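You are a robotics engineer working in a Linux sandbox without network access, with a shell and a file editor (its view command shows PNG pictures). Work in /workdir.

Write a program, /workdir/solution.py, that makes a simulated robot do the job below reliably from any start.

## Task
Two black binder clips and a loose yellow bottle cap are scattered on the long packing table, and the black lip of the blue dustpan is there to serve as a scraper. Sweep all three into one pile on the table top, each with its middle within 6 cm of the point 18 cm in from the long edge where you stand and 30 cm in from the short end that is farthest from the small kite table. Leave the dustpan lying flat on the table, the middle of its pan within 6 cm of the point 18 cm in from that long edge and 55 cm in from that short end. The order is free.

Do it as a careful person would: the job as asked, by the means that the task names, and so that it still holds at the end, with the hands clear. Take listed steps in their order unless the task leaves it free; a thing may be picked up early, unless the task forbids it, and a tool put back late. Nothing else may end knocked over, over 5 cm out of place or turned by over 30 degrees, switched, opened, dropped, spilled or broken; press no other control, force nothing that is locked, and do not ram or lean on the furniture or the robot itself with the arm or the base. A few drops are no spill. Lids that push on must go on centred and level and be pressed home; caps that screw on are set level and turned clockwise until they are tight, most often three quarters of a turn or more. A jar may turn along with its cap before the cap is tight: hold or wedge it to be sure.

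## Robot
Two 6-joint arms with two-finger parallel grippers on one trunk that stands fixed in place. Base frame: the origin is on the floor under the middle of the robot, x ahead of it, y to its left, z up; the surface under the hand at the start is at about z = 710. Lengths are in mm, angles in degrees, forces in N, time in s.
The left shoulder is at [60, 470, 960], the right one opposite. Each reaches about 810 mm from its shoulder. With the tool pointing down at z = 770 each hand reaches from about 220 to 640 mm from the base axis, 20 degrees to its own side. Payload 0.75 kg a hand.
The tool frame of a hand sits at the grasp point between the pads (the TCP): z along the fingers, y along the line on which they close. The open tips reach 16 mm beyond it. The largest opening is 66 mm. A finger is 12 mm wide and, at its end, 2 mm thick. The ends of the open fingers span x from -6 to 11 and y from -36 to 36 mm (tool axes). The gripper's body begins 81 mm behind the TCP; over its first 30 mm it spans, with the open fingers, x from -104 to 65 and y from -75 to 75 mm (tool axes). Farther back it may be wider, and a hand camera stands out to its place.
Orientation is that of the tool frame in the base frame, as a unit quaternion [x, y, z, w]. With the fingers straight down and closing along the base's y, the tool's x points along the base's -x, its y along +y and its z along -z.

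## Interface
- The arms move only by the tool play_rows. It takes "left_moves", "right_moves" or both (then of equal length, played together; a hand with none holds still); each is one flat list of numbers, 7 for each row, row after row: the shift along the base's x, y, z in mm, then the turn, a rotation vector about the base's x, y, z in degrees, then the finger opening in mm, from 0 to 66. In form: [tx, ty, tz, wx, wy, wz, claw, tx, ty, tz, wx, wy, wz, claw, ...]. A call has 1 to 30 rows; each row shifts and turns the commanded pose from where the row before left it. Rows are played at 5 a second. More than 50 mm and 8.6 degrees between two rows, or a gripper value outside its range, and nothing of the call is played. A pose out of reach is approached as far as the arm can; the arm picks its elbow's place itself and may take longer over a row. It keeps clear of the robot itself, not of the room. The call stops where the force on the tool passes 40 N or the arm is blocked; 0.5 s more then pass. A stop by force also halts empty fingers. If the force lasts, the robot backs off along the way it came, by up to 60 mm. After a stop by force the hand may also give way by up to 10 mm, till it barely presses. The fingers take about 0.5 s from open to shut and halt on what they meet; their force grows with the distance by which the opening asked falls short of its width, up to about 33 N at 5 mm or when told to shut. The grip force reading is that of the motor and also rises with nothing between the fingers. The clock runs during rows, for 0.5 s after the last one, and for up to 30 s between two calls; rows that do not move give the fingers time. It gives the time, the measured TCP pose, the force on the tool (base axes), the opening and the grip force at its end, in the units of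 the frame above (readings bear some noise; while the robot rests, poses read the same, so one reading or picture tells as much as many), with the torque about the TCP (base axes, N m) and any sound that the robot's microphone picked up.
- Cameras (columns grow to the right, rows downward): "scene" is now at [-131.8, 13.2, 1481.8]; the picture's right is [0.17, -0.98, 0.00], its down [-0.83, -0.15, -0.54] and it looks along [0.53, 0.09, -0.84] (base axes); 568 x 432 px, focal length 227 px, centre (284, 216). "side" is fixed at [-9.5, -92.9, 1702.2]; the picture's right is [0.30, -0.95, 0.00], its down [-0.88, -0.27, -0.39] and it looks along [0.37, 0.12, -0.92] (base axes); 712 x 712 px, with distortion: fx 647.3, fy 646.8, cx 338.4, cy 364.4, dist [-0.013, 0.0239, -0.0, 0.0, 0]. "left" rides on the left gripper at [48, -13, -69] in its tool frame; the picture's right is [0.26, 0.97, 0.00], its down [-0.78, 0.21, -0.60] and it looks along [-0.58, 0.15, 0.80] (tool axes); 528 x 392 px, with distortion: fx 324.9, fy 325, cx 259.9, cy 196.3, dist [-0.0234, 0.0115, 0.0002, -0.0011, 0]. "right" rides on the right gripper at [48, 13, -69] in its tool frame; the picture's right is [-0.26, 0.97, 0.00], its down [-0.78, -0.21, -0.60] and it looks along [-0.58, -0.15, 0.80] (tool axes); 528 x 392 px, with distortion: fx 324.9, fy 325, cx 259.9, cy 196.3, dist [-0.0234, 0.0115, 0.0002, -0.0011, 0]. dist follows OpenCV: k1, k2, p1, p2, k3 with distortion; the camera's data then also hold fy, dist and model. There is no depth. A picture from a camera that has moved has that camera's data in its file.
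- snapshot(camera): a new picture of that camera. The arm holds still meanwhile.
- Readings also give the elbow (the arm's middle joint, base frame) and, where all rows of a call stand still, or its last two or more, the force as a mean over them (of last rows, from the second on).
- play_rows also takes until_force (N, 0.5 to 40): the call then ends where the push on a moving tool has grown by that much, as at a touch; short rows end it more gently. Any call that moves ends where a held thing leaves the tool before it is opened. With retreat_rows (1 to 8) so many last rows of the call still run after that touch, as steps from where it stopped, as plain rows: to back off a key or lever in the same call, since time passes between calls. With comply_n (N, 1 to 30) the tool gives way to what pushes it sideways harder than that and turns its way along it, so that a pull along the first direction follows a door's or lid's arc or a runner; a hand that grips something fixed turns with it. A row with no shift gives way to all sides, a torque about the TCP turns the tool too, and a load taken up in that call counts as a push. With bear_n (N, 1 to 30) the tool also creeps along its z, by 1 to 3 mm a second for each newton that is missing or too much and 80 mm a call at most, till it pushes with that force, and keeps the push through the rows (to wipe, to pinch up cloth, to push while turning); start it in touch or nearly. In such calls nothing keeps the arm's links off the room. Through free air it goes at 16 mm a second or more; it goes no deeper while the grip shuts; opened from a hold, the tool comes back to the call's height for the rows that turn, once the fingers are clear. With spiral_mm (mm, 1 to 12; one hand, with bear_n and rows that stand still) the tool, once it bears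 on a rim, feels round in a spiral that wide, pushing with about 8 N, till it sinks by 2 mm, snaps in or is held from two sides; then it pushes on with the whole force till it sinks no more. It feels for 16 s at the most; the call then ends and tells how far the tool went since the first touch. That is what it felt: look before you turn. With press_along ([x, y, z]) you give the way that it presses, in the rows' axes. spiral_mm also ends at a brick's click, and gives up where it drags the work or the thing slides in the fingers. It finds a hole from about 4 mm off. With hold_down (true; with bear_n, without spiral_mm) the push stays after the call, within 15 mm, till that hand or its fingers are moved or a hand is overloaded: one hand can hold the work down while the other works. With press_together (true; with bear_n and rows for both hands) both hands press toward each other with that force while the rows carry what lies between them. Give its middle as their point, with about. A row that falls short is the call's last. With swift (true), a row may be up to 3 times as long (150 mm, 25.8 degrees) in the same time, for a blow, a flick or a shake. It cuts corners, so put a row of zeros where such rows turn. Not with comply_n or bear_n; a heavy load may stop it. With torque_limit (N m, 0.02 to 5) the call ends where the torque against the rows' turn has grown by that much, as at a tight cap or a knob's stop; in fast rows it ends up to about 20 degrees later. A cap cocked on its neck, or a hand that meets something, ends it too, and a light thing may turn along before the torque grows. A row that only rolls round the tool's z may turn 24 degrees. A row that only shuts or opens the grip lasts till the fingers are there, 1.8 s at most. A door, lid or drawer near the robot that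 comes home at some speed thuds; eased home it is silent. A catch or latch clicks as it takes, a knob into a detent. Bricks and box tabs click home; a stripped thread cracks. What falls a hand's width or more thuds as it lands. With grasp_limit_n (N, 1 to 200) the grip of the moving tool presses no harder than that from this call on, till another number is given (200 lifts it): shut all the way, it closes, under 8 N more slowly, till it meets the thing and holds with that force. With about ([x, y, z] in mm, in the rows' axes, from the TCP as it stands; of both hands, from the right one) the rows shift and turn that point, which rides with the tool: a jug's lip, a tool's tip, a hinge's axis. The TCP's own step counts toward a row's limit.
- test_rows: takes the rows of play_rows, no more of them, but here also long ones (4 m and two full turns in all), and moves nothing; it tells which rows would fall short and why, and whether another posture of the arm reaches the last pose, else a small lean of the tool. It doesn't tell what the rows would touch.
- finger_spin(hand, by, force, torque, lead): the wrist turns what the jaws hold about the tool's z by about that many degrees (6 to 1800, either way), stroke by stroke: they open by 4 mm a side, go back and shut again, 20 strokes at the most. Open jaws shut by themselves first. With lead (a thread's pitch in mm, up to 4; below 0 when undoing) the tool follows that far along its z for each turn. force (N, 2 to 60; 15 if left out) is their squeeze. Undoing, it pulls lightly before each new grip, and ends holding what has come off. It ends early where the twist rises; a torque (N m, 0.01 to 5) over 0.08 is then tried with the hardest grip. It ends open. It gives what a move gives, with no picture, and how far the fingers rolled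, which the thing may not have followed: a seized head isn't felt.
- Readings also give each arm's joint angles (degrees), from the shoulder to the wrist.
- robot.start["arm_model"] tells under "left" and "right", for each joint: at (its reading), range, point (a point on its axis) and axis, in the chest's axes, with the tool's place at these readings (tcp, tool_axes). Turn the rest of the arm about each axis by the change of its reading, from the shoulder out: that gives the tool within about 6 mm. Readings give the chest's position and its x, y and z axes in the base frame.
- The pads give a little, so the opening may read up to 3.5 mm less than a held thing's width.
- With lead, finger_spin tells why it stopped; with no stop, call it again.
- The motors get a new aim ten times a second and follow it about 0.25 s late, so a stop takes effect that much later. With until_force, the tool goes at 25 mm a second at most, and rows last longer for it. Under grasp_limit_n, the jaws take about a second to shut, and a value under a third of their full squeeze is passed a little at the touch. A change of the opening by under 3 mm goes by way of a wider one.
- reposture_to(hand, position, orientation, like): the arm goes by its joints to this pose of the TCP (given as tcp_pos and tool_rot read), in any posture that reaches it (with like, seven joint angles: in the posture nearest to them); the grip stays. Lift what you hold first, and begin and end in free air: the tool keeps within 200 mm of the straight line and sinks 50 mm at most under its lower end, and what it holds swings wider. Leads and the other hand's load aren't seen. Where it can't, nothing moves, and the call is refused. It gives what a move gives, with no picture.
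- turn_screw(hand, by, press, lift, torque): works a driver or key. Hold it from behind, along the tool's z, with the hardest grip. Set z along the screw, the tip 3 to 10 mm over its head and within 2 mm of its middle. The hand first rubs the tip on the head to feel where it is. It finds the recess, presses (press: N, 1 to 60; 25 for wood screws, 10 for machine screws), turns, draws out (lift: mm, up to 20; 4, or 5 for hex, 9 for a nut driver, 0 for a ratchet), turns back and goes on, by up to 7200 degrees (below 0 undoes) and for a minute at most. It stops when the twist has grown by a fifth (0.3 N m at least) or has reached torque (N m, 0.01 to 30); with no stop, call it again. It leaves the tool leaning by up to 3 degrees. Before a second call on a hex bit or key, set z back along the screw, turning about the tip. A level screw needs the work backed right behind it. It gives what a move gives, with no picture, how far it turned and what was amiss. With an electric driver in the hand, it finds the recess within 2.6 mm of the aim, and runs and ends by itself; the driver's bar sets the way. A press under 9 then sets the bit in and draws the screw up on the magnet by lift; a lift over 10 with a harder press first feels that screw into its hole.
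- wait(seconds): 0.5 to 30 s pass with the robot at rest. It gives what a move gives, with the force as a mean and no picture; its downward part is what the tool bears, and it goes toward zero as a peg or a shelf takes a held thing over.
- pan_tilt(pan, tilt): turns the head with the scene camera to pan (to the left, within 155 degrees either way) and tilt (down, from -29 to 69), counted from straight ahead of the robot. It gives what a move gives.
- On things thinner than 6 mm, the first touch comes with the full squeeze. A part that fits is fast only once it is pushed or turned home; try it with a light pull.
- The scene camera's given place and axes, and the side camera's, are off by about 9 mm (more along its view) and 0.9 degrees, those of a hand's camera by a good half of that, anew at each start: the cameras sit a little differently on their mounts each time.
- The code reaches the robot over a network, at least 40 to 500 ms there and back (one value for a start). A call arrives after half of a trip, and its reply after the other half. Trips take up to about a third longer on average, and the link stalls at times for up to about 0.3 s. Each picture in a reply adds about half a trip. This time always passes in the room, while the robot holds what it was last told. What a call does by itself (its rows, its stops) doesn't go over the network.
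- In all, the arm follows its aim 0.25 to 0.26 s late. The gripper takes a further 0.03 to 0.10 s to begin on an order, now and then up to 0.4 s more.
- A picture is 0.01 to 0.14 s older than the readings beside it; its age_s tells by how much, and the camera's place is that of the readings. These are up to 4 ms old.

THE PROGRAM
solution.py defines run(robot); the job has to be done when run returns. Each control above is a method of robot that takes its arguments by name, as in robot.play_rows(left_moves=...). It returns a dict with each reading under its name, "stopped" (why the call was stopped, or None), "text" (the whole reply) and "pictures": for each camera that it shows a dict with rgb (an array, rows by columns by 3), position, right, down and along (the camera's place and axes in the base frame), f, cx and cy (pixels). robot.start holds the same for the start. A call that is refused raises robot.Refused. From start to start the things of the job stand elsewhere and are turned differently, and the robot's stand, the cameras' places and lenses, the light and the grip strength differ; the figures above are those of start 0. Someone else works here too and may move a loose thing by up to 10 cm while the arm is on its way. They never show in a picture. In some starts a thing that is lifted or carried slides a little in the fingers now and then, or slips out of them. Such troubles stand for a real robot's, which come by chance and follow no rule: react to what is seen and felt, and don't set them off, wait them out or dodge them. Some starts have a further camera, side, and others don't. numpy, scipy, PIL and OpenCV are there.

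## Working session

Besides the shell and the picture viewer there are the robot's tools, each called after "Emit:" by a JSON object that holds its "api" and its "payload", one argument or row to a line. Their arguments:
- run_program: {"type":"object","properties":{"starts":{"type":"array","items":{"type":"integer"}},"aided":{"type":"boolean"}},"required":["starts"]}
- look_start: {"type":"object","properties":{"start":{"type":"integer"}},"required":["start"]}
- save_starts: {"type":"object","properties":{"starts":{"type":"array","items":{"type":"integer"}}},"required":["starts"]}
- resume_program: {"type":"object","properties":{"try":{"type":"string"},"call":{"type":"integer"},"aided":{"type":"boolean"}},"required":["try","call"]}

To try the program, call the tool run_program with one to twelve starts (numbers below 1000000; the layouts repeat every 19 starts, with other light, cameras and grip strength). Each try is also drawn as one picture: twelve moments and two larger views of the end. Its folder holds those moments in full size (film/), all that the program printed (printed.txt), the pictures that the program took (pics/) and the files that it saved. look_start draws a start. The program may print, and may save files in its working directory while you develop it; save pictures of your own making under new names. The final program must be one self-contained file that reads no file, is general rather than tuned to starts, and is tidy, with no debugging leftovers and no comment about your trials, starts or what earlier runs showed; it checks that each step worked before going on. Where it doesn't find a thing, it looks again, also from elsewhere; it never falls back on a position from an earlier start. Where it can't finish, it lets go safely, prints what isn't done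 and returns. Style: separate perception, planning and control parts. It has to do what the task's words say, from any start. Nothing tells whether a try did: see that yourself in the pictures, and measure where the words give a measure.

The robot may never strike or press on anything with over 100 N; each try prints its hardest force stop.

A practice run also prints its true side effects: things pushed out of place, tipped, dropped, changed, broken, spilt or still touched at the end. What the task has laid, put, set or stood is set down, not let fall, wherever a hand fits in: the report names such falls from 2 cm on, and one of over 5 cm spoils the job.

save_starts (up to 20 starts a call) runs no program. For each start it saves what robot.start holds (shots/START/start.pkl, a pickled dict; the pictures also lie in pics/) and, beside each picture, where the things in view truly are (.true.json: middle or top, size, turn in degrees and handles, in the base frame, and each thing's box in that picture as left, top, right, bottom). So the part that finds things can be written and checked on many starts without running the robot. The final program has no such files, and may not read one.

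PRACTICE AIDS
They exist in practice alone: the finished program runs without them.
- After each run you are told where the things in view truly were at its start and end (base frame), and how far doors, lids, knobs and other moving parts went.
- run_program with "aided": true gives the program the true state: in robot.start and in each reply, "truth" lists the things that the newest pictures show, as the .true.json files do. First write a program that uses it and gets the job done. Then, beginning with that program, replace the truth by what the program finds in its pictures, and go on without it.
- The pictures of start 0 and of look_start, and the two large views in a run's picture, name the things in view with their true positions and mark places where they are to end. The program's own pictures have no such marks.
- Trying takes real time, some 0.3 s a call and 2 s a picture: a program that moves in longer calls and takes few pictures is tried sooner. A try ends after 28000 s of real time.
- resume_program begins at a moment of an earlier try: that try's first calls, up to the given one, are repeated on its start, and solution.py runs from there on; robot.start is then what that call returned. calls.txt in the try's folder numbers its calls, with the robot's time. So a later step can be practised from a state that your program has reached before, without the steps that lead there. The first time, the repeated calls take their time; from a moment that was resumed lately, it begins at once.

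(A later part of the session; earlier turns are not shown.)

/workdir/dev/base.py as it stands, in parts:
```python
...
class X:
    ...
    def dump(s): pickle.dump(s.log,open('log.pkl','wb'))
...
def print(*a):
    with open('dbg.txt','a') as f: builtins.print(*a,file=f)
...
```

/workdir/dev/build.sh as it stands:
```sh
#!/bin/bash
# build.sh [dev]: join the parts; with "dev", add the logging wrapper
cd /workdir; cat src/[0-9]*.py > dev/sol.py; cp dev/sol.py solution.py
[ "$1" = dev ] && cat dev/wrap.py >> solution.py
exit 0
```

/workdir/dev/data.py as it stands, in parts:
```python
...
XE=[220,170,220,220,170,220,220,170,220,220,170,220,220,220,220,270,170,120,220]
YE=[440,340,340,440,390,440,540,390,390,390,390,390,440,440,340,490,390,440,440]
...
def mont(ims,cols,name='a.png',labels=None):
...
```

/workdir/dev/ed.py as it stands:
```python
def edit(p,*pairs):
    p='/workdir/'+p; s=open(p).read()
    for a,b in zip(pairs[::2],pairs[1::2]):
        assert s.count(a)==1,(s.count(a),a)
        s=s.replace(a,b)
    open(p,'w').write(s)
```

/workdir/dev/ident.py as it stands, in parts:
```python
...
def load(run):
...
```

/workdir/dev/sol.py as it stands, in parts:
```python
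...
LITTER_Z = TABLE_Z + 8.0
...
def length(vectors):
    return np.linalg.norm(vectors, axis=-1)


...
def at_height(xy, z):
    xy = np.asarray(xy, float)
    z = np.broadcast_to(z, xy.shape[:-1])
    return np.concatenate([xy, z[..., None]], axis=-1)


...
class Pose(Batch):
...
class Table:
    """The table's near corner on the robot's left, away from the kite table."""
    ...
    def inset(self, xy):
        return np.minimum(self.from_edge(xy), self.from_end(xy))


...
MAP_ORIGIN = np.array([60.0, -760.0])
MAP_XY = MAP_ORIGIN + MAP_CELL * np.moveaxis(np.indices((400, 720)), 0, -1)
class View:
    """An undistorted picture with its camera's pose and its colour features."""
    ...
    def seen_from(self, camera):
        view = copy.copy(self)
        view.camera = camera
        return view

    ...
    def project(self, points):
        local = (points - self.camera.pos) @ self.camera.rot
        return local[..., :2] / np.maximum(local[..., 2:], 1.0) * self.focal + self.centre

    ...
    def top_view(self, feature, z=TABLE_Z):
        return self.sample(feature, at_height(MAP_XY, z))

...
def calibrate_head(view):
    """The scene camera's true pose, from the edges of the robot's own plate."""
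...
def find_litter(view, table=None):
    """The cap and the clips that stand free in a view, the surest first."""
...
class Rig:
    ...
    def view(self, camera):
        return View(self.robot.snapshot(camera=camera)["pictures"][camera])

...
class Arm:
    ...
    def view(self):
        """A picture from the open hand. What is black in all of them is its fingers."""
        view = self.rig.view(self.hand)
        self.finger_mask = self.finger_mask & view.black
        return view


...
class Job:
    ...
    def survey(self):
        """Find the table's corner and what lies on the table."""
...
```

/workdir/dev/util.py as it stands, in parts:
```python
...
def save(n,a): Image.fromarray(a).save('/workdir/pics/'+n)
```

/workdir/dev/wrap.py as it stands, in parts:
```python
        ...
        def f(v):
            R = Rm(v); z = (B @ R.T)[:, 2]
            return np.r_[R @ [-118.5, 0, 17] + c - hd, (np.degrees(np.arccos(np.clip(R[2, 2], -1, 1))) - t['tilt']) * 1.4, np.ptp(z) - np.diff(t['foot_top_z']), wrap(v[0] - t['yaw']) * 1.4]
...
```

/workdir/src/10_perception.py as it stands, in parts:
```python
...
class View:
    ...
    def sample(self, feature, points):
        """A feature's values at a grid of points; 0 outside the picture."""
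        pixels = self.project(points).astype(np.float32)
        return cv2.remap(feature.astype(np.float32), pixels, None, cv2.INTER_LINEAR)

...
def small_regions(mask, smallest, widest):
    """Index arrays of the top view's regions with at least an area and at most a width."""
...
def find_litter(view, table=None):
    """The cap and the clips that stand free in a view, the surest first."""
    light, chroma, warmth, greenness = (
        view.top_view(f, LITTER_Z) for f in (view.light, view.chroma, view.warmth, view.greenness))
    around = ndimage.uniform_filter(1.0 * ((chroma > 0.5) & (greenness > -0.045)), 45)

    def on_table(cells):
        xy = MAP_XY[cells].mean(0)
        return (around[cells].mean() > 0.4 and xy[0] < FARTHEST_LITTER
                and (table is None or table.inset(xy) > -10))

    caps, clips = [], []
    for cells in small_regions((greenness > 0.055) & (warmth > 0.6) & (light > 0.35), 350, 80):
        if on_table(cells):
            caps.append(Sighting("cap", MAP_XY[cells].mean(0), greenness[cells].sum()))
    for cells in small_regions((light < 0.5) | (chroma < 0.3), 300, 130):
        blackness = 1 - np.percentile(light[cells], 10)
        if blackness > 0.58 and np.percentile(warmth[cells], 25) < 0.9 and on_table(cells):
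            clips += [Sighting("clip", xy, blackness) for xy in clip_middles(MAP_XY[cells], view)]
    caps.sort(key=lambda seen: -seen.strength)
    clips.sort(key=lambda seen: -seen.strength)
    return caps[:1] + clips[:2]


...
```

View /workdir/runs/013_start10/film.png

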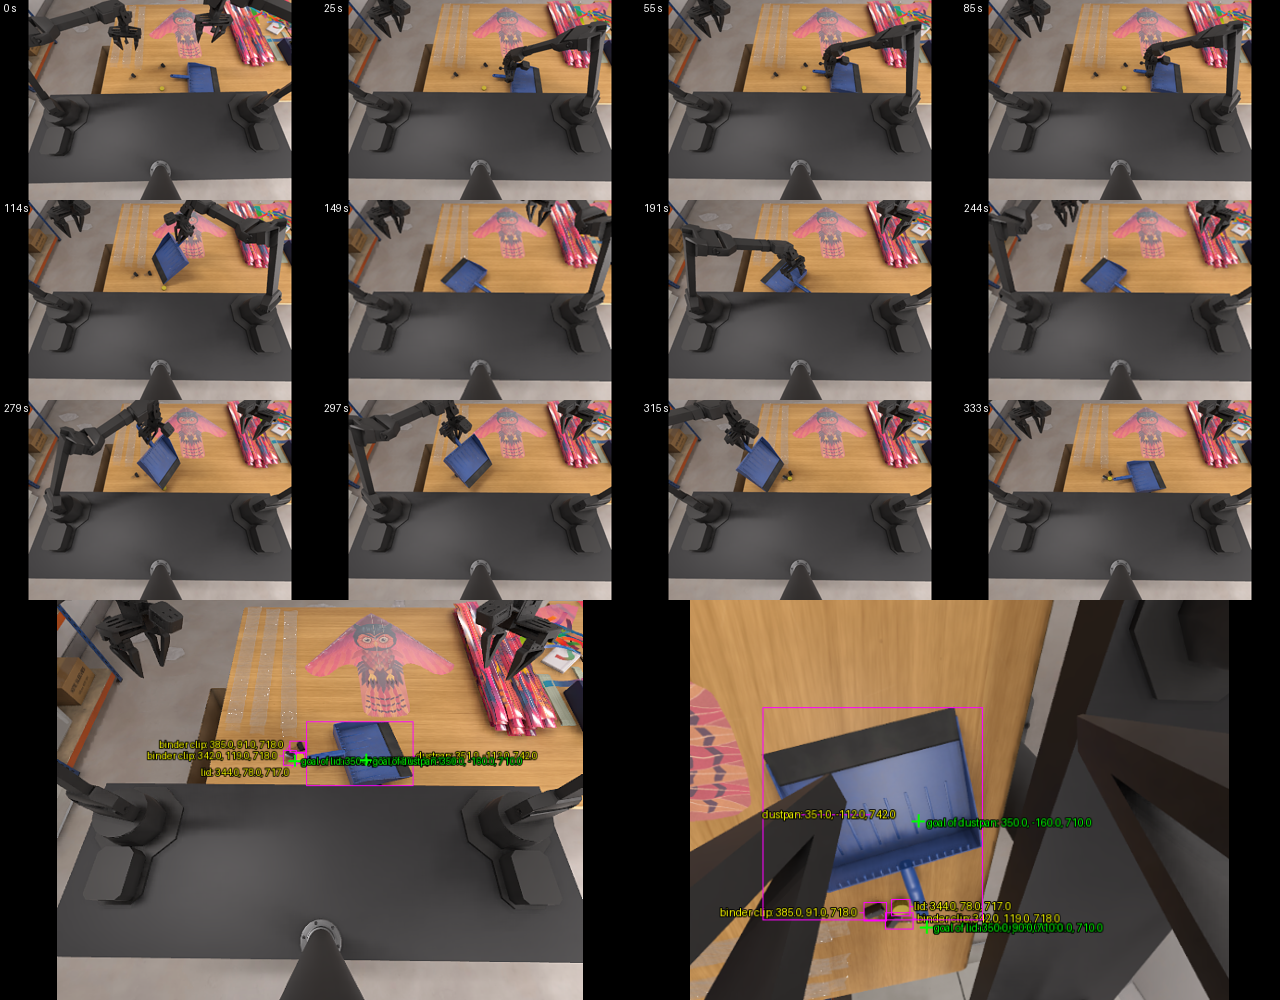

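```bash
cd /workdir/dev && cat > seq.py <<'E'
# seq.py RUN [first last]: scene pictures of a run as top views
from sol import *
from data import mont
import pickle,sys,glob
L=pickle.load(open('/workdir/runs/'+sys.argv[1]+'/log.pkl','rb')); a,b=map(int,sys.argv[2:4]) if len(sys.argv)>2 else (0,9999)
S=[(i,l['pictures']['scene']) for i,(n,kw,l,h) in enumerate(L) if n=='snapshot' and kw['camera']=='scene']
cam=calibrate_head(View(S[0][1])); ims=[];lab=[]
for i,p in S:
    if a<=i<=b:
        v=View(p).seen_from(cam); o=np.dstack([v.top_view(p['rgb'][...,k]) for k in range(3)]); w=v.top_view(v.warmth)
        o=np.clip(o*200/np.percentile(o[100:300,300:500,0],80),0,255); o[...,2]+=np.clip((0.95-w)*200,0,50)*(o[...,0]>120); o=np.clip(o,0,255).astype(np.uint8).copy()
        for t in find_litter(v): cv2.circle(o,np.round((t.xy-MAP_ORIGIN)/2).astype(int)[::-1].tolist(),14,(0,255,0))
        ims.append(o[::-1,::-1][40:320,60:510]); lab.append(i)
mont(ims[:20],4,labels=lab)
E
python seq.py 013_start16 25 90; sed -n 25,85p ../runs/013_start16/dbg.txt | cut -c1-170
```

```text
 37  66.2   hold (-3.8,1.0,5.0) (-0.2,0.3,0.1) hinge 43.2
 37  66.2 SEEN cap(271,-21):137 clip(508,100):154 clip(259,324):252
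 37  66.2 SWEEP left drag (580,106)->(400,93) yaw 4 pitch 39 skew 0 score 146 exp (271,-21) (369,91) (259,324)
 38  69.7     l 11 tcp(429,97,946) op21 F28 lip(581,106) z(42,42) y2 p41 rel(0,-46,1) g(-242,-2,44)
 39  69.7   hold (0.7,1.6,-7.1) (0.9,0.1,0.3) hinge 49.8
 40  71.0     l 2 tcp(428,98,923) op21 F27 lip(596,111) z(33,32) y2 p36 rel(0,-46,2) g(-243,-3,45)
 41  72.6     l 5 tcp(430,92,897) op21 F22 lip(595,96) z(1,10) y2 p37 rel(1,-46,1) g(-242,-3,45)
 42  74.8     l 8 tcp(341,92,891) op22 F19 lip(507,103) z(-1,-1) y2 p36 rel(0,-42,1) g(-242,-3,46) l(270,-20) b(252,314) b(461,101)
 43  77.0     l 8 tcp(248,81,891) op21 F20 lip(415,96) z(0,0) y4 p36 rel(0,-40,0) g(-242,-4,46) l(270,-20) b(252,314) b(367,93)
 44  78.0     l 2 tcp(267,81,891) op21 F17 lip(435,93) z(0,3) y3 p36 rel(0,-40,1) g(-242,-4,46)
 45  79.9     l 6 tcp(270,85,936) op21 F11 lip(455,98) z(65,64) y2 p30 rel(0,-40,1) g(-241,-3,47)
 46  79.9   hold (3.8,0.7,-5.7) (0.9,0.1,-0.7) hinge 40.3
 47  81.4     l 3 tcp(317,118,946) op21 F18 lip(501,129) z(71,73) y3 p30 rel(1,-40,0) g(-242,-3,47)
 48  81.4   hold (0.6,-1.4,-0.8) (0.6,0.0,1.1) hinge 40.0
 48  81.4 SEEN cap(272,-21):137 clip(366,89):13 clip(386,96):33
 48  81.4 SWEEP left drag (267,-86)->(347,22) yaw -126 pitch 31 skew 0 score 137 exp (340,72) (366,89) (386,96)
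 49  86.9     l 22 tcp(426,57,951) op21 F32 lip(307,-87) z(81,87) y-128 p29 rel(-1,-39,2) g(-240,0,45)
 50  86.9   hold (-2.0,-2.3,1.6) (-0.4,-0.4,-2.5) hinge 39.3
 50  86.9 PRINT Trying again: a thing is not where it was seen
 51  86.9   hold (-0.5,-0.4,1.1) (0.0,0.0,0.0) hinge 39.6
 52  90.3     l 11 tcp(440,46,943) op21 F9 lip(496,-122) z(57,72) y-68 p32 rel(4,-42,0) g(-240,-1,46)
 53  90.3   hold (-1.2,-1.4,2.2) (-0.5,1.2,1.9) hinge 43.1
 53  90.3 SEEN cap(272,-21):137 clip(382,92):29 clip(259,324):252
 53  90.3 SWEEP left drag (289,411)->(393,152) yaw 111 pitch 47 skew 0 score 137 exp (272,-21) (382,92) (347,104)
 54  97.5     l 30 tcp(381,291,972) op21 F16 lip(324,409) z(59,47) y111 p47 rel(-2,-46,-1) g(-243,0,45)
 55  97.5   hold (-10.9,-1.4,5.2) (-0.6,1.4,-0.2) hinge 45.2
 56  99.1     l 4 tcp(351,299,941) op21 F16 lip(296,421) z(25,20) y112 p47 rel(0,-45,0) g(-243,-1,45)
 57 100.6     l 4 tcp(348,297,908) op21 F15 lip(291,429) z(0,-3) y112 p43 rel(-1,-39,-1) g(-242,0,44)
 58 103.5     l 11 tcp(407,166,908) op21 F17 lip(352,302) z(0,0) y112 p42 rel(0,-35,0) g(-242,0,45) l(270,-20) b(310,241) b(367,93)
 59 106.5     l 11 tcp(456,33,906) op21 F26 lip(404,174) z(0,1) y111 p41 rel(0,-33,1) g(-242,2,45) l(270,-20) b(361,110) b(376,80)
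 60 107.5     l 2 tcp(444,53,905) op21 F30 lip(389,199) z(5,5) y110 p40 rel(0,-32,1) g(-242,2,45)
 61 109.7     l 7 tcp(449,55,962) op21 F33 lip(388,219) z(78,78) y110 p34 rel(-1,-32,1) g(-242,1,45)
 62 109.7   hold (6.6,5.3,-4.9) (0.6,-1.4,-1.5) hinge 34.0
 63 111.2     l 3 tcp(445,117,952) op21 F32 lip(371,294) z(94,86) y111 p27 rel(-1,-32,-1) g(-241,0,45)
 64 111.2   hold (1.1,-0.8,-0.3) (0.1,-0.2,-0.1) hinge 33.7
 64 111.2 SEEN cap(272,-21):137 clip(354,118):28 clip(383,85):30
 64 111.2 SWEEP left drag (225,-22)->(316,74) yaw -154 pitch 47 skew -21 score 110 exp (352,64) (354,118) (383,85)
 65 118.2     l 30 tcp(438,130,972) op21 F16 lip(516,-10) z(75,81) y-59 p37 rel(4,-28,2) g(-239,-2,47)
 66 122.8     l 20 tcp(396,32,984) op21 F32 lip(292,-14) z(52,53) y-154 p51 rel(-1,-38,0) g(-244,2,48)
 67 122.8   hold (2.4,-0.8,-6.8) (-0.9,-0.4,0.5) hinge 39.3
 68 124.7     l 5 tcp(347,34,949) op21 F30 lip(222,-20) z(35,29) y-157 p45 rel(-4,-38,2) g(-243,3,47)
 69 126.3     l 5 tcp(344,30,922) op21 F8 lip(228,-23) z(-1,-1) y-154 p47 rel(1,-37,0) g(-243,3,48)
 70 128.2     l 6 tcp(387,79,920) op21 F25 lip(269,23) z(0,0) y-153 p46 rel(1,-34,0) g(-243,3,48) l(311,5) b(361,110) b(376,80)
 71 130.0     l 6 tcp(437,129,920) op21 F24 lip(318,73) z(0,0) y-153 p46 rel(0,-32,-1) g(-242,3,48) l(368,39) b(361,110) b(376,80)
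 72 131.0     l 2 tcp(428,115,921) op21 F21 lip(311,62) z(-1,-1) y-154 p47 rel(1,-32,-1) g(-242,3,49)
 73 133.2     l 8 tcp(419,111,975) op21 F11 lip(276,43) z(76,76) y-154 p38 rel(0,-32,0) g(-242,2,48)
 74 133.2   hold (0.2,0.5,1.1) (-1.1,-0.5,-0.7) hinge 33.0
 75 135.1     l 5 tcp(523,200,986) op21 F26 lip(394,140) z(73,73) y-154 p43 rel(1,-32,-1) g(-242,1,48)
 76 135.1   hold (-0.6,-0.0,1.1) (-1.0,-0.5,-0.7) hinge 33.1
 76 135.1 SEEN cap(370,39):53 clip(389,85):36 clip(356,123):33
 76 135.1 SWEEP left drag (446,45)->(398,79) yaw -46 pitch 47 skew -11 score 155 exp (340,60) (376,95) (356,123)
 77 139.9     l 19 tcp(363,139,982) op21 F28 lip(434,55) z(46,57) y-44 p52 rel(4,-37,0) g(-241,-1,48)
 78 139.9   hold (-4.1,-2.1,-0.6) (-0.8,0.8,1.4) hinge 32.3
 79 141.4     l 3 tcp(364,140,952) op21 F4 lip(437,56) z(19,28) y-45 p51 rel(2,-37,1) g(-241,-1,48)
 80 142.8     l 4 tcp(364,139,922) op22 F21 lip(450,50) z(-1,2) y-45 p48 rel(1,-31,0) g(-240,-1,48)
 81 144.0     l 3 tcp(341,156,916) op22 F21 lip(431,57) z(0,5) y-46 p45 rel(1,-25,0) g(-238,-1,48)
 82 145.2     l 3 tcp(317,174,916) op22 F21 lip(406,76) z(0,4) y-45 p45 rel(1,-24,0) g(-238,0,49) l(349,56) b(350,119) b(364,87)
 83 146.3     l 2 tcp(332,158,918) op22 F20 lip(423,59) z(2,8) y-45 p45 rel(1,-24,0) g(-238,-1,48) l(349,57) b(350,119) b(364,88)
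 84 148.9     l 10 tcp(336,160,977) op22 F11 lip(458,29) z(99,105) y-46 p31 rel(1,-24,0) g(-238,-1,48)
 85 148.9   hold (2.1,-2.7,4.8) (1.2,-1.3,0.9) hinge 25.3
 86 150.5     l 3 tcp(407,163,985) op22 F30 lip(494,54) z(68,83) y-46 p43 rel(3,-24,3) g(-239,-1,47)
```

View /workdir/pics/a.png

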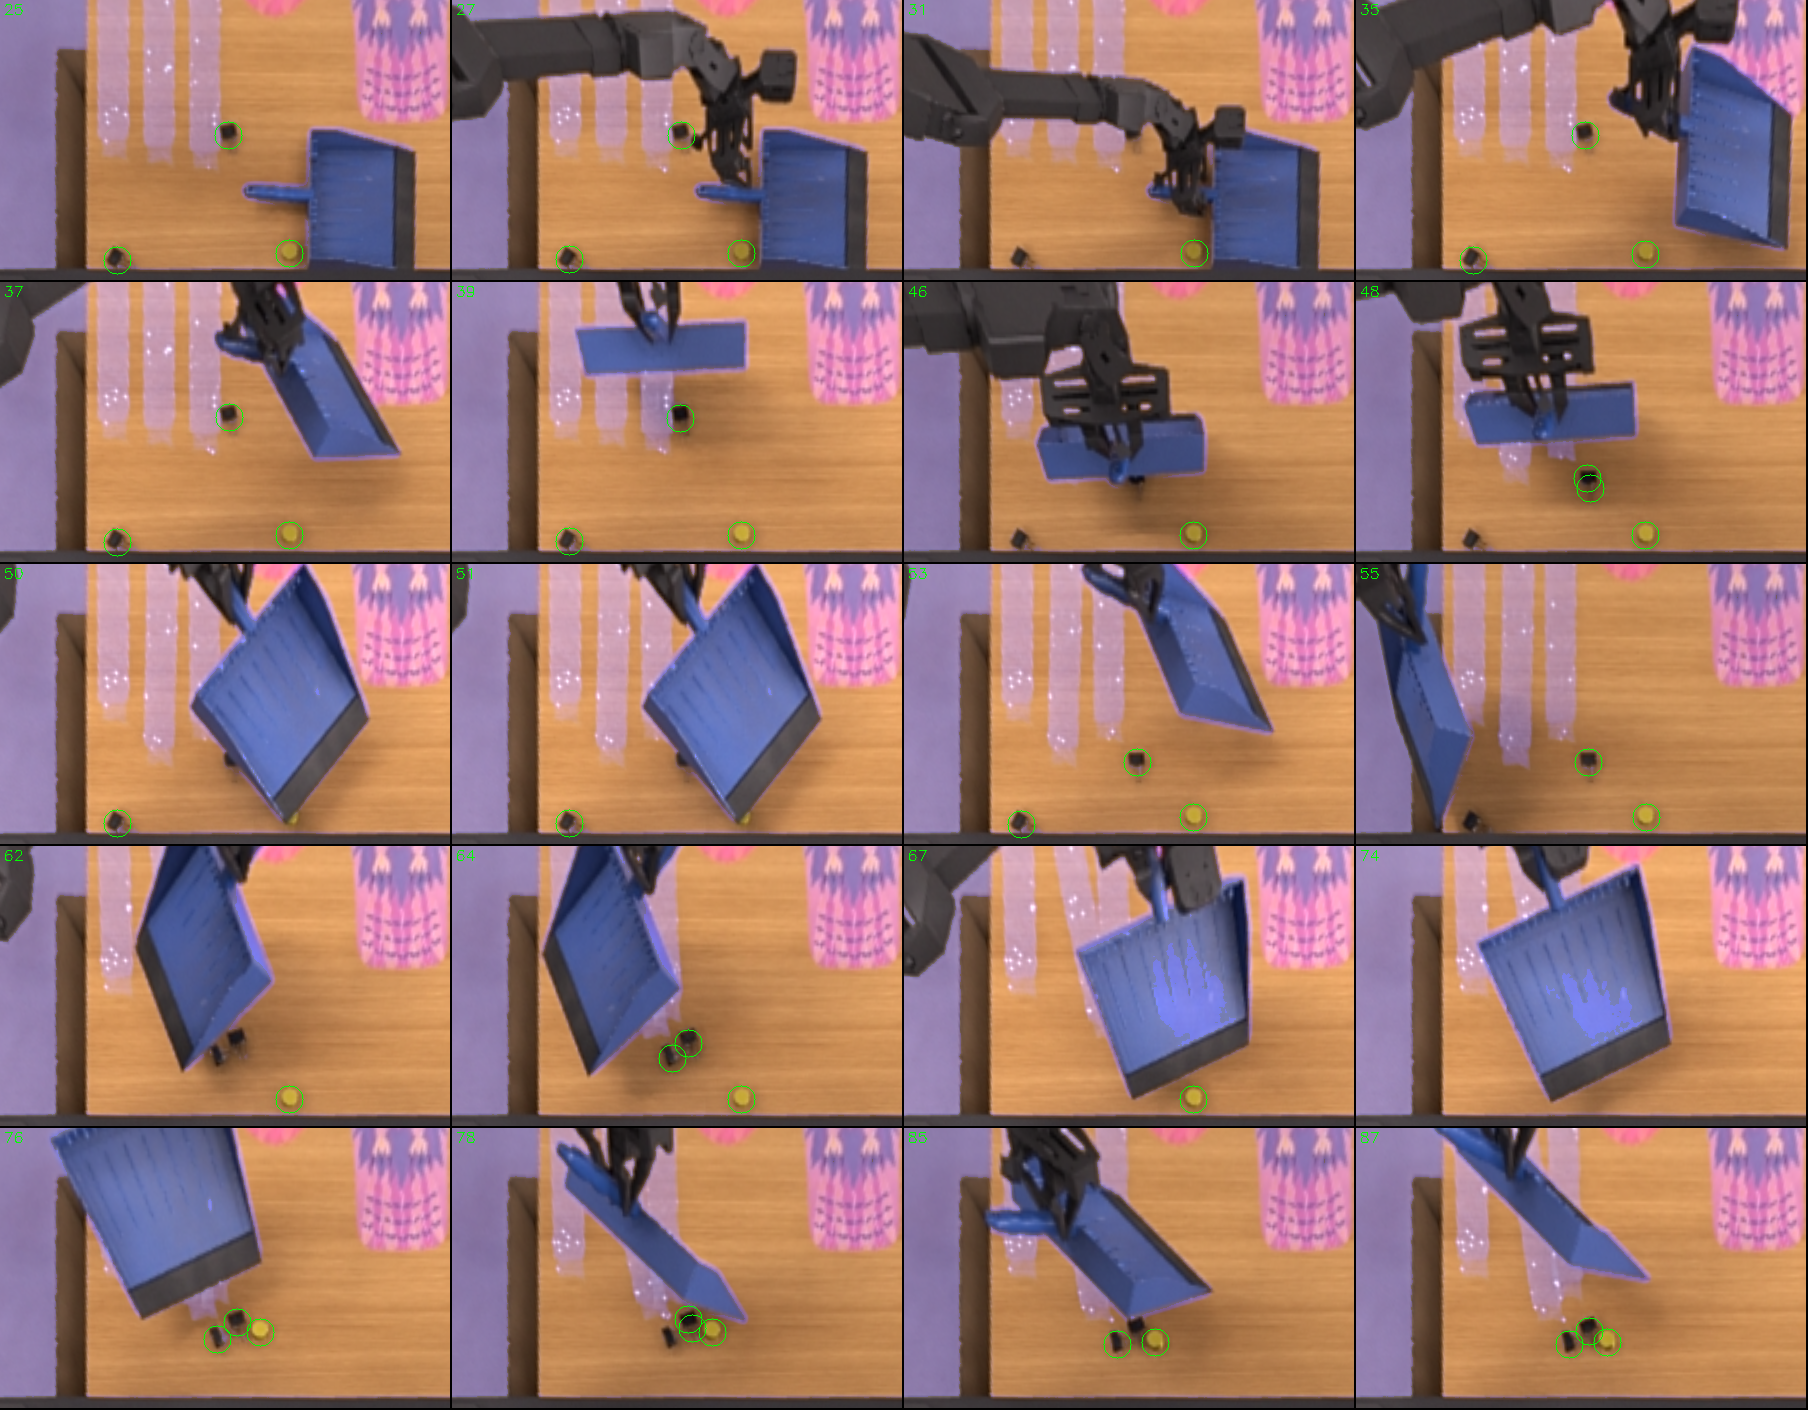

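```bash
cd /workdir/dev && cat > mkset.py <<'E'
# collects scene pictures with truth from aided runs
from sol import *
from data import *
import pickle,glob,sys
out=[]
for d in sorted(sum([glob.glob('/workdir/runs/'+a) for a in sys.argv[1:]],[])):
    s=int(d.split('start')[1]); L=pickle.load(open(d+'/log.pkl','rb')); cam=None; seen=set()
    for i,(n,kw,l,h) in enumerate(L):
        if n=='play_rows': last=l
        if n=='snapshot' and kw['camera']=='scene' and l.get('truth'):
            p=l['pictures']['scene']
            if cam is None: cam=calibrate_head(View(p)); last=L[0][2]
            key=tuple(np.round(np.r_[last['left_tcp_pos'],last['right_tcp_pos']]/25))+tuple(np.round(np.ravel([t['centre'] for t in l['truth'] if t['name'] in('lid','binder clip','dustpan')])/8))
            if key in seen: continue
            seen.add(key); out.append(dict(run=d.split('/')[-1],i=i,s=s,p=p,cam=(cam.pos,cam.rot),truth=l['truth'],held=h,tcp=(last['left_tcp_pos'],last['right_tcp_pos'])))
for k,D in survey().items():
    p=D['scene_ahead']; cam=calibrate_head(View(p)); out.append(dict(run='survey',i=k,s=k,p=p,cam=(cam.pos,cam.rot),truth=p['truth'],held=None,tcp=None))
pickle.dump(out,open('set.pkl','wb')); print(len(out))
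E
python mkset.py '011*' '012*' '013*'; cat > tl.py <<'E'
from sol import *
from data import *
import pickle,sys
from multiprocessing import Pool
S=pickle.load(open('set.pkl','rb'))
def one(e):
    v=View(e['p']).seen_from(Pose(*e['cam'])); tb=Table(np.array([XE[e['s']%19],YE[e['s']%19]]),0.)
    F=find_litter(v,tb); T=[('cap' if t['name']=='lid' else 'clip',np.array(t['centre'][:2])) for t in e['truth'] if t['name'] in('lid','binder clip')]
    from scipy.optimize import linear_sum_assignment as A
    C=np.array([[min(length(f.xy-t[1]),40) if f.kind==t[0] else 40 for t in T] for f in F]).reshape(len(F),len(T)); a,b=A(C); ok=C[a,b]<32
    def crop(xy):
        c=v.project(at_height(xy,718.)); return cv2.resize(cv2.getRectSubPix(np.array(e['p']['rgb']),(44,44),tuple(c)),None,fx=3,fy=3,interpolation=cv2.INTER_CUBIC),'%d/%d'%(e['s'],e['i'])
    return ok.sum(),[crop(f.xy) for i,f in enumerate(F) if i not in a[ok]],[crop(t[1]) for i,t in enumerate(T) if i not in b[ok]]
R=Pool(8).map(one,S); fp=sum([r[1] for r in R],[]); ms=sum([r[2] for r in R],[])
print('hits',sum(r[0] for r in R),'false',len(fp),'miss',len(ms))
X=fp+[(np.zeros((132,132,3),np.uint8),'')]*(-len(fp)%14)+ms
mont([x[0] for x in X[:140]],14,labels=[x[1] for x in X])
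E
nproc; time python tl.py
```

```text
402
2
hits 985 false 8 miss 221
real	0m12.383s
user	0m19.578s
sys	0m4.562s
```

View /workdir/pics/a.png

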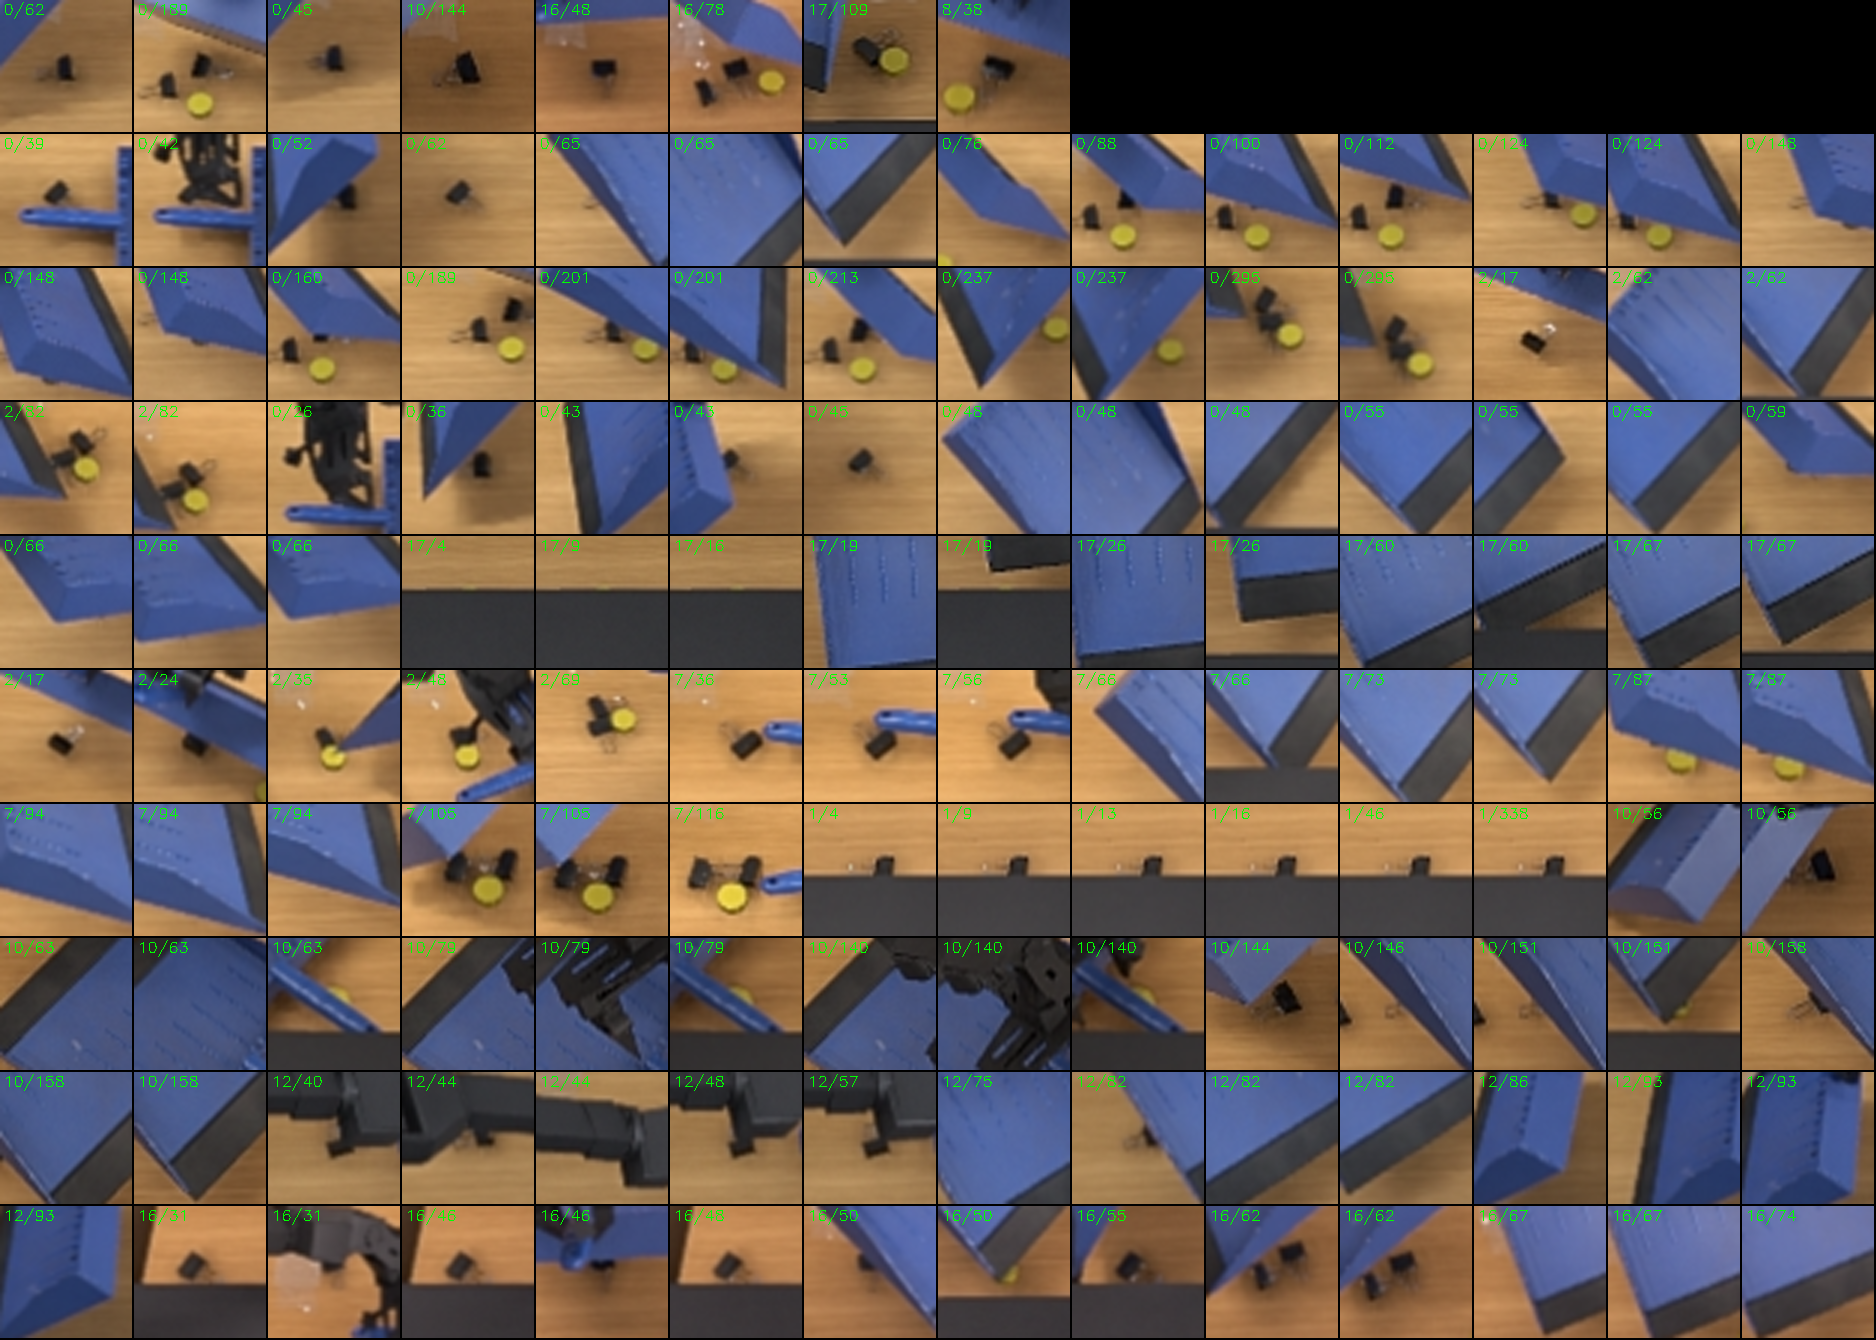

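```bash
cd /workdir/dev && cp -r ../src src_v2 && python - <<'E'
from ed import edit
edit('src/10_perception.py',
'''    light, chroma, warmth, greenness = (
        view.top_view(f, LITTER_Z) for f in (view.light, view.chroma, view.warmth, view.greenness))
    around =''','''    light, chroma, warmth, greenness, blue = (view.top_view(feature, LITTER_Z) for feature in (
        view.light, view.chroma, view.warmth, view.greenness, view.blue))
    shade = np.clip(ndimage.grey_closing(light, 35), 0.5, 1.0)
    light, chroma = light / shade, chroma / shade
    pan = ndimage.binary_dilation(ndimage.binary_opening(blue > 0.5, iterations=2), iterations=3)
    dark = ((light < 0.52) | (chroma < 0.22)) & ~pan
    around =''',
'small_regions((light < 0.5) | (chroma < 0.3), 300, 130)','small_regions(dark, 260, 110)')
edit('dev/tl.py',"if i not in b[ok]]","if i not in b[ok] and (v.sample(v.warmth,at_height(t[1]+np.moveaxis(np.indices((21,21))-10,0,-1)*3,718.))>0.6).mean()>0.55]")
E
./build.sh dev; python tl.py
```

```text
hits 1020 false 15 miss 34
```

View /workdir/pics/a.png

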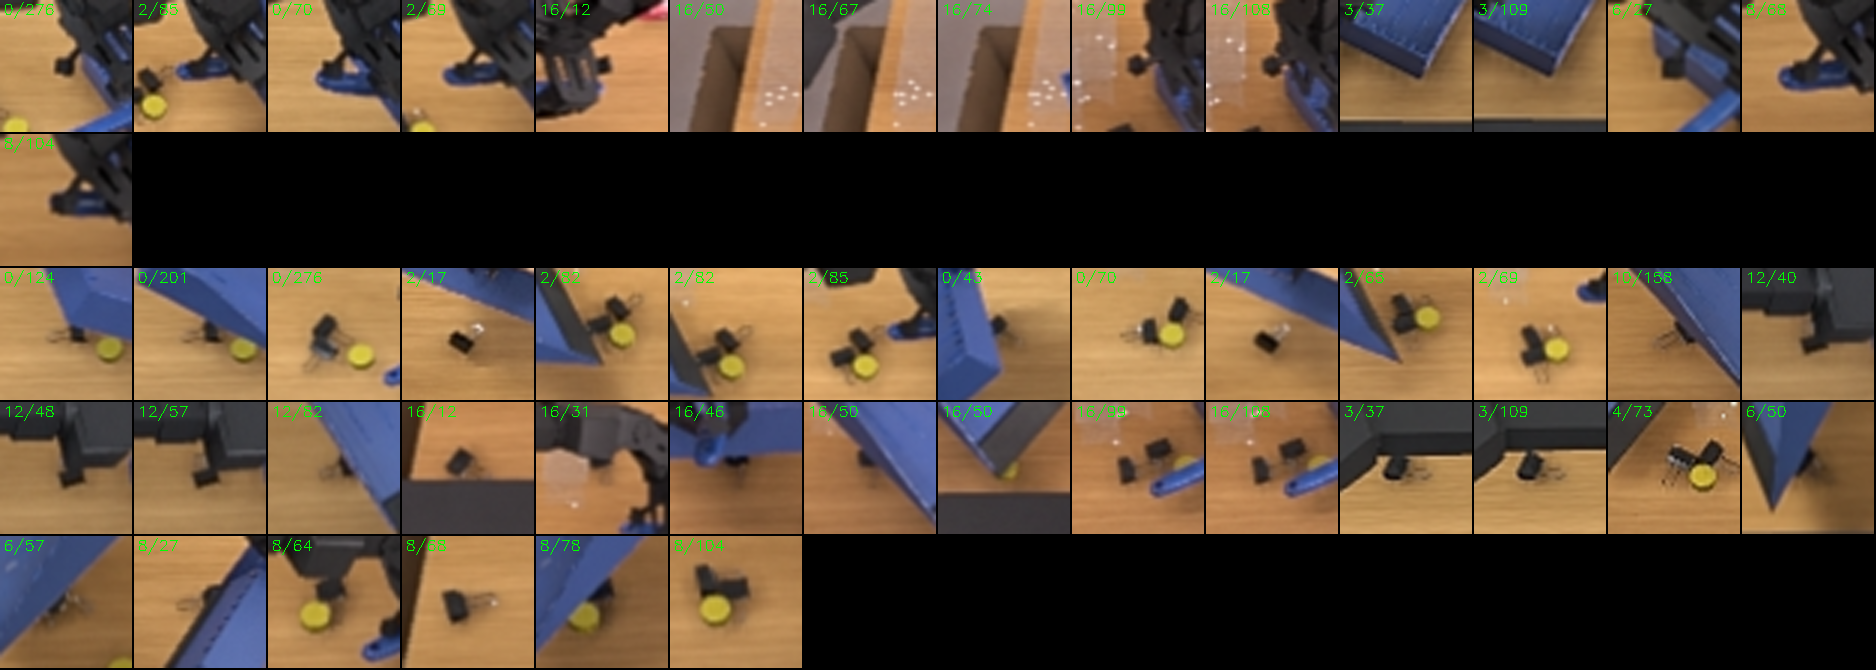

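```bash
cd /workdir/dev && cat > tf.py <<'E'
from sol import *
from data import *
import pickle,sys
from multiprocessing import Pool
np.set_printoptions(suppress=True,precision=2,linewidth=200)
S=pickle.load(open('set.pkl','rb'))
def one(e):
    view=View(e['p']).seen_from(Pose(*e['cam'])); tb=Table(np.array([XE[e['s']%19],YE[e['s']%19]]),0.)
    T=np.array([t['centre'][:2] for t in e['truth'] if t['name'] in('binder clip',)]+[[0,0]])
    light, chroma, warmth, greenness, blue = (view.top_view(feature, LITTER_Z) for feature in (view.light, view.chroma, view.warmth, view.greenness, view.blue))
    shade = np.clip(ndimage.grey_closing(light, 35), 0.5, 1.0)
    light, chroma = light / shade, chroma / shade
    pan = ndimage.binary_dilation(ndimage.binary_opening(blue > 0.5, iterations=2), iterations=3)
    dark = ((light < 0.52) | (chroma < 0.22)) & ~pan
    wood=(chroma > 0.5) & (greenness > -0.045); around = ndimage.uniform_filter(1.0 * wood, 45); out=[]
    for c in small_regions(dark,120,130):
        xy=MAP_XY[c].mean(0)
        if xy[0]>720 or tb.inset(xy)<-10: continue
        m=np.zeros_like(dark); m[c]=1; ring=ndimage.binary_dilation(m,iterations=8)&~ndimage.binary_dilation(m,iterations=4)
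        slant = length(xy - view.camera.pos[:2]) / (view.camera.pos[2] - LITTER_Z)
        P=MAP_XY[c]; n=(length(T[:,None]-P).min(1)<12).sum()
        out.append([n,e['s'],e['i'],*xy,len(c[0])*4,len(c[0])*4-300*slant,np.linalg.svd(P-xy)[1][0]/len(P)**.5,1-np.percentile(light[c],10),np.percentile(warmth[c],25),np.percentile(chroma[c],25),around[c].mean(),wood[ring].mean(),(chroma[ring]>.4).mean()])
    return out
R=np.array(sum(Pool(2).map(one,S),[])); np.save('feat',R)
print('n s i x y area area- spread black warm chroma around ring ring2')
for n in(1,2): print(n,(R[:,0]==n).sum()); print(np.percentile(R[R[:,0]==n][:,5:],[0,1,5,50,95,99,100],axis=0))
F=R[(R[:,0]==0)&(R[:,8]>.5)&(R[:,12]>.3)]; print(len(F)); print(F[np.argsort(-F[:,12])][:30,1:])
print(R[(R[:,1]==2)&(R[:,2]==17)&(R[:,12]>.3)])
E
python tf.py
```

```text
n s i x y area area- spread black warm chroma around ring ring2
1 616
[[140.   -84.99   3.84   0.63  -0.13  -0.05   0.43   0.62   0.63]
 [421.2  187.85   7.09   0.69   0.06   0.02   0.62   0.71   0.74]
 [551.   325.09   7.74   0.71   0.14   0.05   0.7    0.87   0.9 ]
 [724.   493.2    9.14   0.76   0.38   0.13   0.9    1.     1.  ]
 [872.   641.12  10.55   0.81   0.61   0.22   0.92   1.     1.  ]
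 [907.4  678.62  10.8    0.85   0.69   0.25   0.93   1.     1.  ]
 [988.   773.4   11.6    0.88   0.98   0.28   0.95   1.     1.  ]]
2 36
[[1304.   1098.75   15.9     0.69    0.01    0.01    0.71    0.96    0.98]
 [1318.   1107.5    15.92    0.7     0.06    0.02    0.71    0.97    0.99]
 [1362.   1153.02   16.08    0.71    0.14    0.06    0.74    0.98    1.  ]
 [1446.   1224.22   18.06    0.75    0.25    0.1     0.8     1.      1.  ]
 [1791.   1597.75   20.17    0.81    0.43    0.15    0.84    1.      1.  ]
 [1807.8  1615.     24.4     0.81    0.57    0.2     0.84    1.      1.  ]
 [1812.   1617.98   26.54    0.81    0.6     0.21    0.84    1.      1.  ]]
285
[[   2.     50.    440.65  -15.89  528.    295.27    8.39    0.76    0.66    0.23    0.74    1.      1.  ]
 [   0.    249.    429.61   43.1   328.     96.      5.25    0.7     0.48    0.19    0.63    0.99    1.  ]
 [   4.     53.    580.    392.26  184.   -144.47    5.6     0.53    0.81    0.47    0.82    0.98    1.  ]
 [  16.    121.    407.04   66.22  324.    100.58    5.77    0.68    0.5     0.24    0.63    0.93    0.97]
 [  16.    121.    596.59  396.39  612.    272.28   12.3     0.59    0.79    0.43    0.84    0.92    1.  ]
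 [  16.     89.    586.1   392.94  324.    -11.33    8.27    0.6     0.82    0.44    0.92    0.92    1.  ]
 [  16.     99.    597.85  396.76  652.    311.76   13.18    0.58    0.78    0.43    0.82    0.92    1.  ]
 [  16.    108.    596.28  396.18  592.    252.43   12.23    0.59    0.8     0.43    0.83    0.91    1.  ]
 [   3.      8.    483.55 -142.19  676.    426.67    7.93    0.78    0.26    0.1     0.75    0.91    0.94]
 [  16.     48.    595.48  396.01  616.    276.75   12.78    0.58    0.76    0.43    0.81    0.9     1.  ]
 [  16.     50.    595.57  396.27  692.    352.66   13.69    0.59    0.78    0.43    0.8     0.9     1.  ]
 [  16.    103.    596.95  396.26  624.    284.18   12.35    0.58    0.8     0.43    0.83    0.9     1.  ]
 [  16.     67.    595.23  395.33  480.    140.97   10.71    0.59    0.77    0.44    0.86    0.88    1.  ]
 [  16.     74.    595.07  396.25  716.    376.85   14.32    0.59    0.75    0.42    0.8     0.88    1.  ]
 [  16.     39.    595.54  396.15  684.    344.7    13.62    0.59    0.78    0.43    0.79    0.88    1.  ]
 [  16.     53.    596.22  396.12  652.    312.46   12.83    0.58    0.77    0.43    0.81    0.88    1.  ]
 [  16.     37.    596.53  396.15  588.    248.35   12.27    0.58    0.78    0.43    0.82    0.88    1.  ]
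 [  16.     62.    594.91  396.04  648.    308.94   13.41    0.59    0.78    0.43    0.81    0.88    1.  ]
 [  16.    169.    597.12  396.79  688.    348.01   13.67    0.59    0.77    0.42    0.78    0.88    1.  ]
 [  16.     64.    596.48  396.6   716.    376.28   14.18    0.59    0.77    0.43    0.67    0.87    1.  ]
 [  16.    103.    413.69   65.    312.     85.97    5.93    0.67    0.48    0.23    0.64    0.87    0.9 ]
 [  16.     96.    596.41  396.18  640.    300.38   13.23    0.58    0.77    0.43    0.81    0.87    1.  ]
 [  16.     16.    596.89  396.36  608.    268.18   12.67    0.58    0.78    0.43    0.8     0.87    1.  ]
 [  16.     78.    596.32  396.33  604.    264.39   12.14    0.59    0.76    0.42    0.79    0.86    1.  ]
 [  16.     12.    597.29  396.8   640.    299.95   12.9     0.59    0.77    0.42    0.78    0.86    1.  ]
 [  16.     25.    597.    396.58  624.    284.1    12.6     0.59    0.78    0.42    0.8     0.85    1.  ]
 [  16.      4.    595.37  396.31  668.    328.73   13.68    0.59    0.76    0.42    0.78    0.85    1.  ]
 [  16.     18.    597.29  396.35  632.    292.04   12.6     0.58    0.79    0.43    0.78    0.85    1.  ]
 [  16.      8.    595.44  395.91  612.    272.78   12.69    0.58    0.78    0.43    0.8     0.84    1.  ]
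 [  16.     99.    490.22   74.05  512.    254.79    7.04    0.73    0.51    0.21    0.66    0.84    0.9 ]]
[[   1.      2.     17.    348.13  152.89  664.    458.8     8.32    0.73    0.42    0.16    0.91    1.      1.  ]
 [   1.      2.     17.    528.94  -57.43  784.    515.53    9.39    0.8     0.98    0.28    0.91    1.      1.  ]
 [   0.      2.     17.    579.74 -275.23  124.   -183.42   29.54    0.31   -0.1    -0.1     0.41    0.31    0.49]
 [   1.      2.     17.    348.24  151.21  640.    434.62    8.36    0.73    0.42    0.15    0.91    1.      1.  ]
 [   1.      2.     17.    529.08  -59.01  772.    503.54    9.36    0.83    0.98    0.27    0.91    1.      1.  ]
 [   0.      2.     17.    559.98 -257.03 1084.    786.81   18.38    0.28   -0.21   -0.23    0.38    0.53    0.59]]
```

```bash
cd /workdir/dev && cat > t3.py <<'E'
from sol import *
from data import *
import pickle
S=pickle.load(open('set.pkl','rb')); R=np.load('feat.npy')
F=R[(R[:,0]==0)&(R[:,8]>.6)&(R[:,12]>.55)&(R[:,10]<.36)&(R[:,5]>260)]; F=F[np.argsort(-F[:,12])]; ims=[];lab=[]
for f in F[:30]:
    for e in S:
        if e['s']==f[1] and e['i']==f[2]:
            v=View(e['p']).seen_from(Pose(*e['cam'])); c=v.project(at_height(f[3:5],718.)); ims.append(cv2.resize(cv2.getRectSubPix(np.array(e['p']['rgb']),(70,70),tuple(c)),None,fx=3,fy=3,interpolation=cv2.INTER_CUBIC)); lab.append('%d/%d r%.2f a%d %s'%(f[1],f[2],f[12],f[5],'H' if e['held'] else ''))
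mont(ims,8,labels=lab)
E
python t3.py
```

```text
(no output)
```

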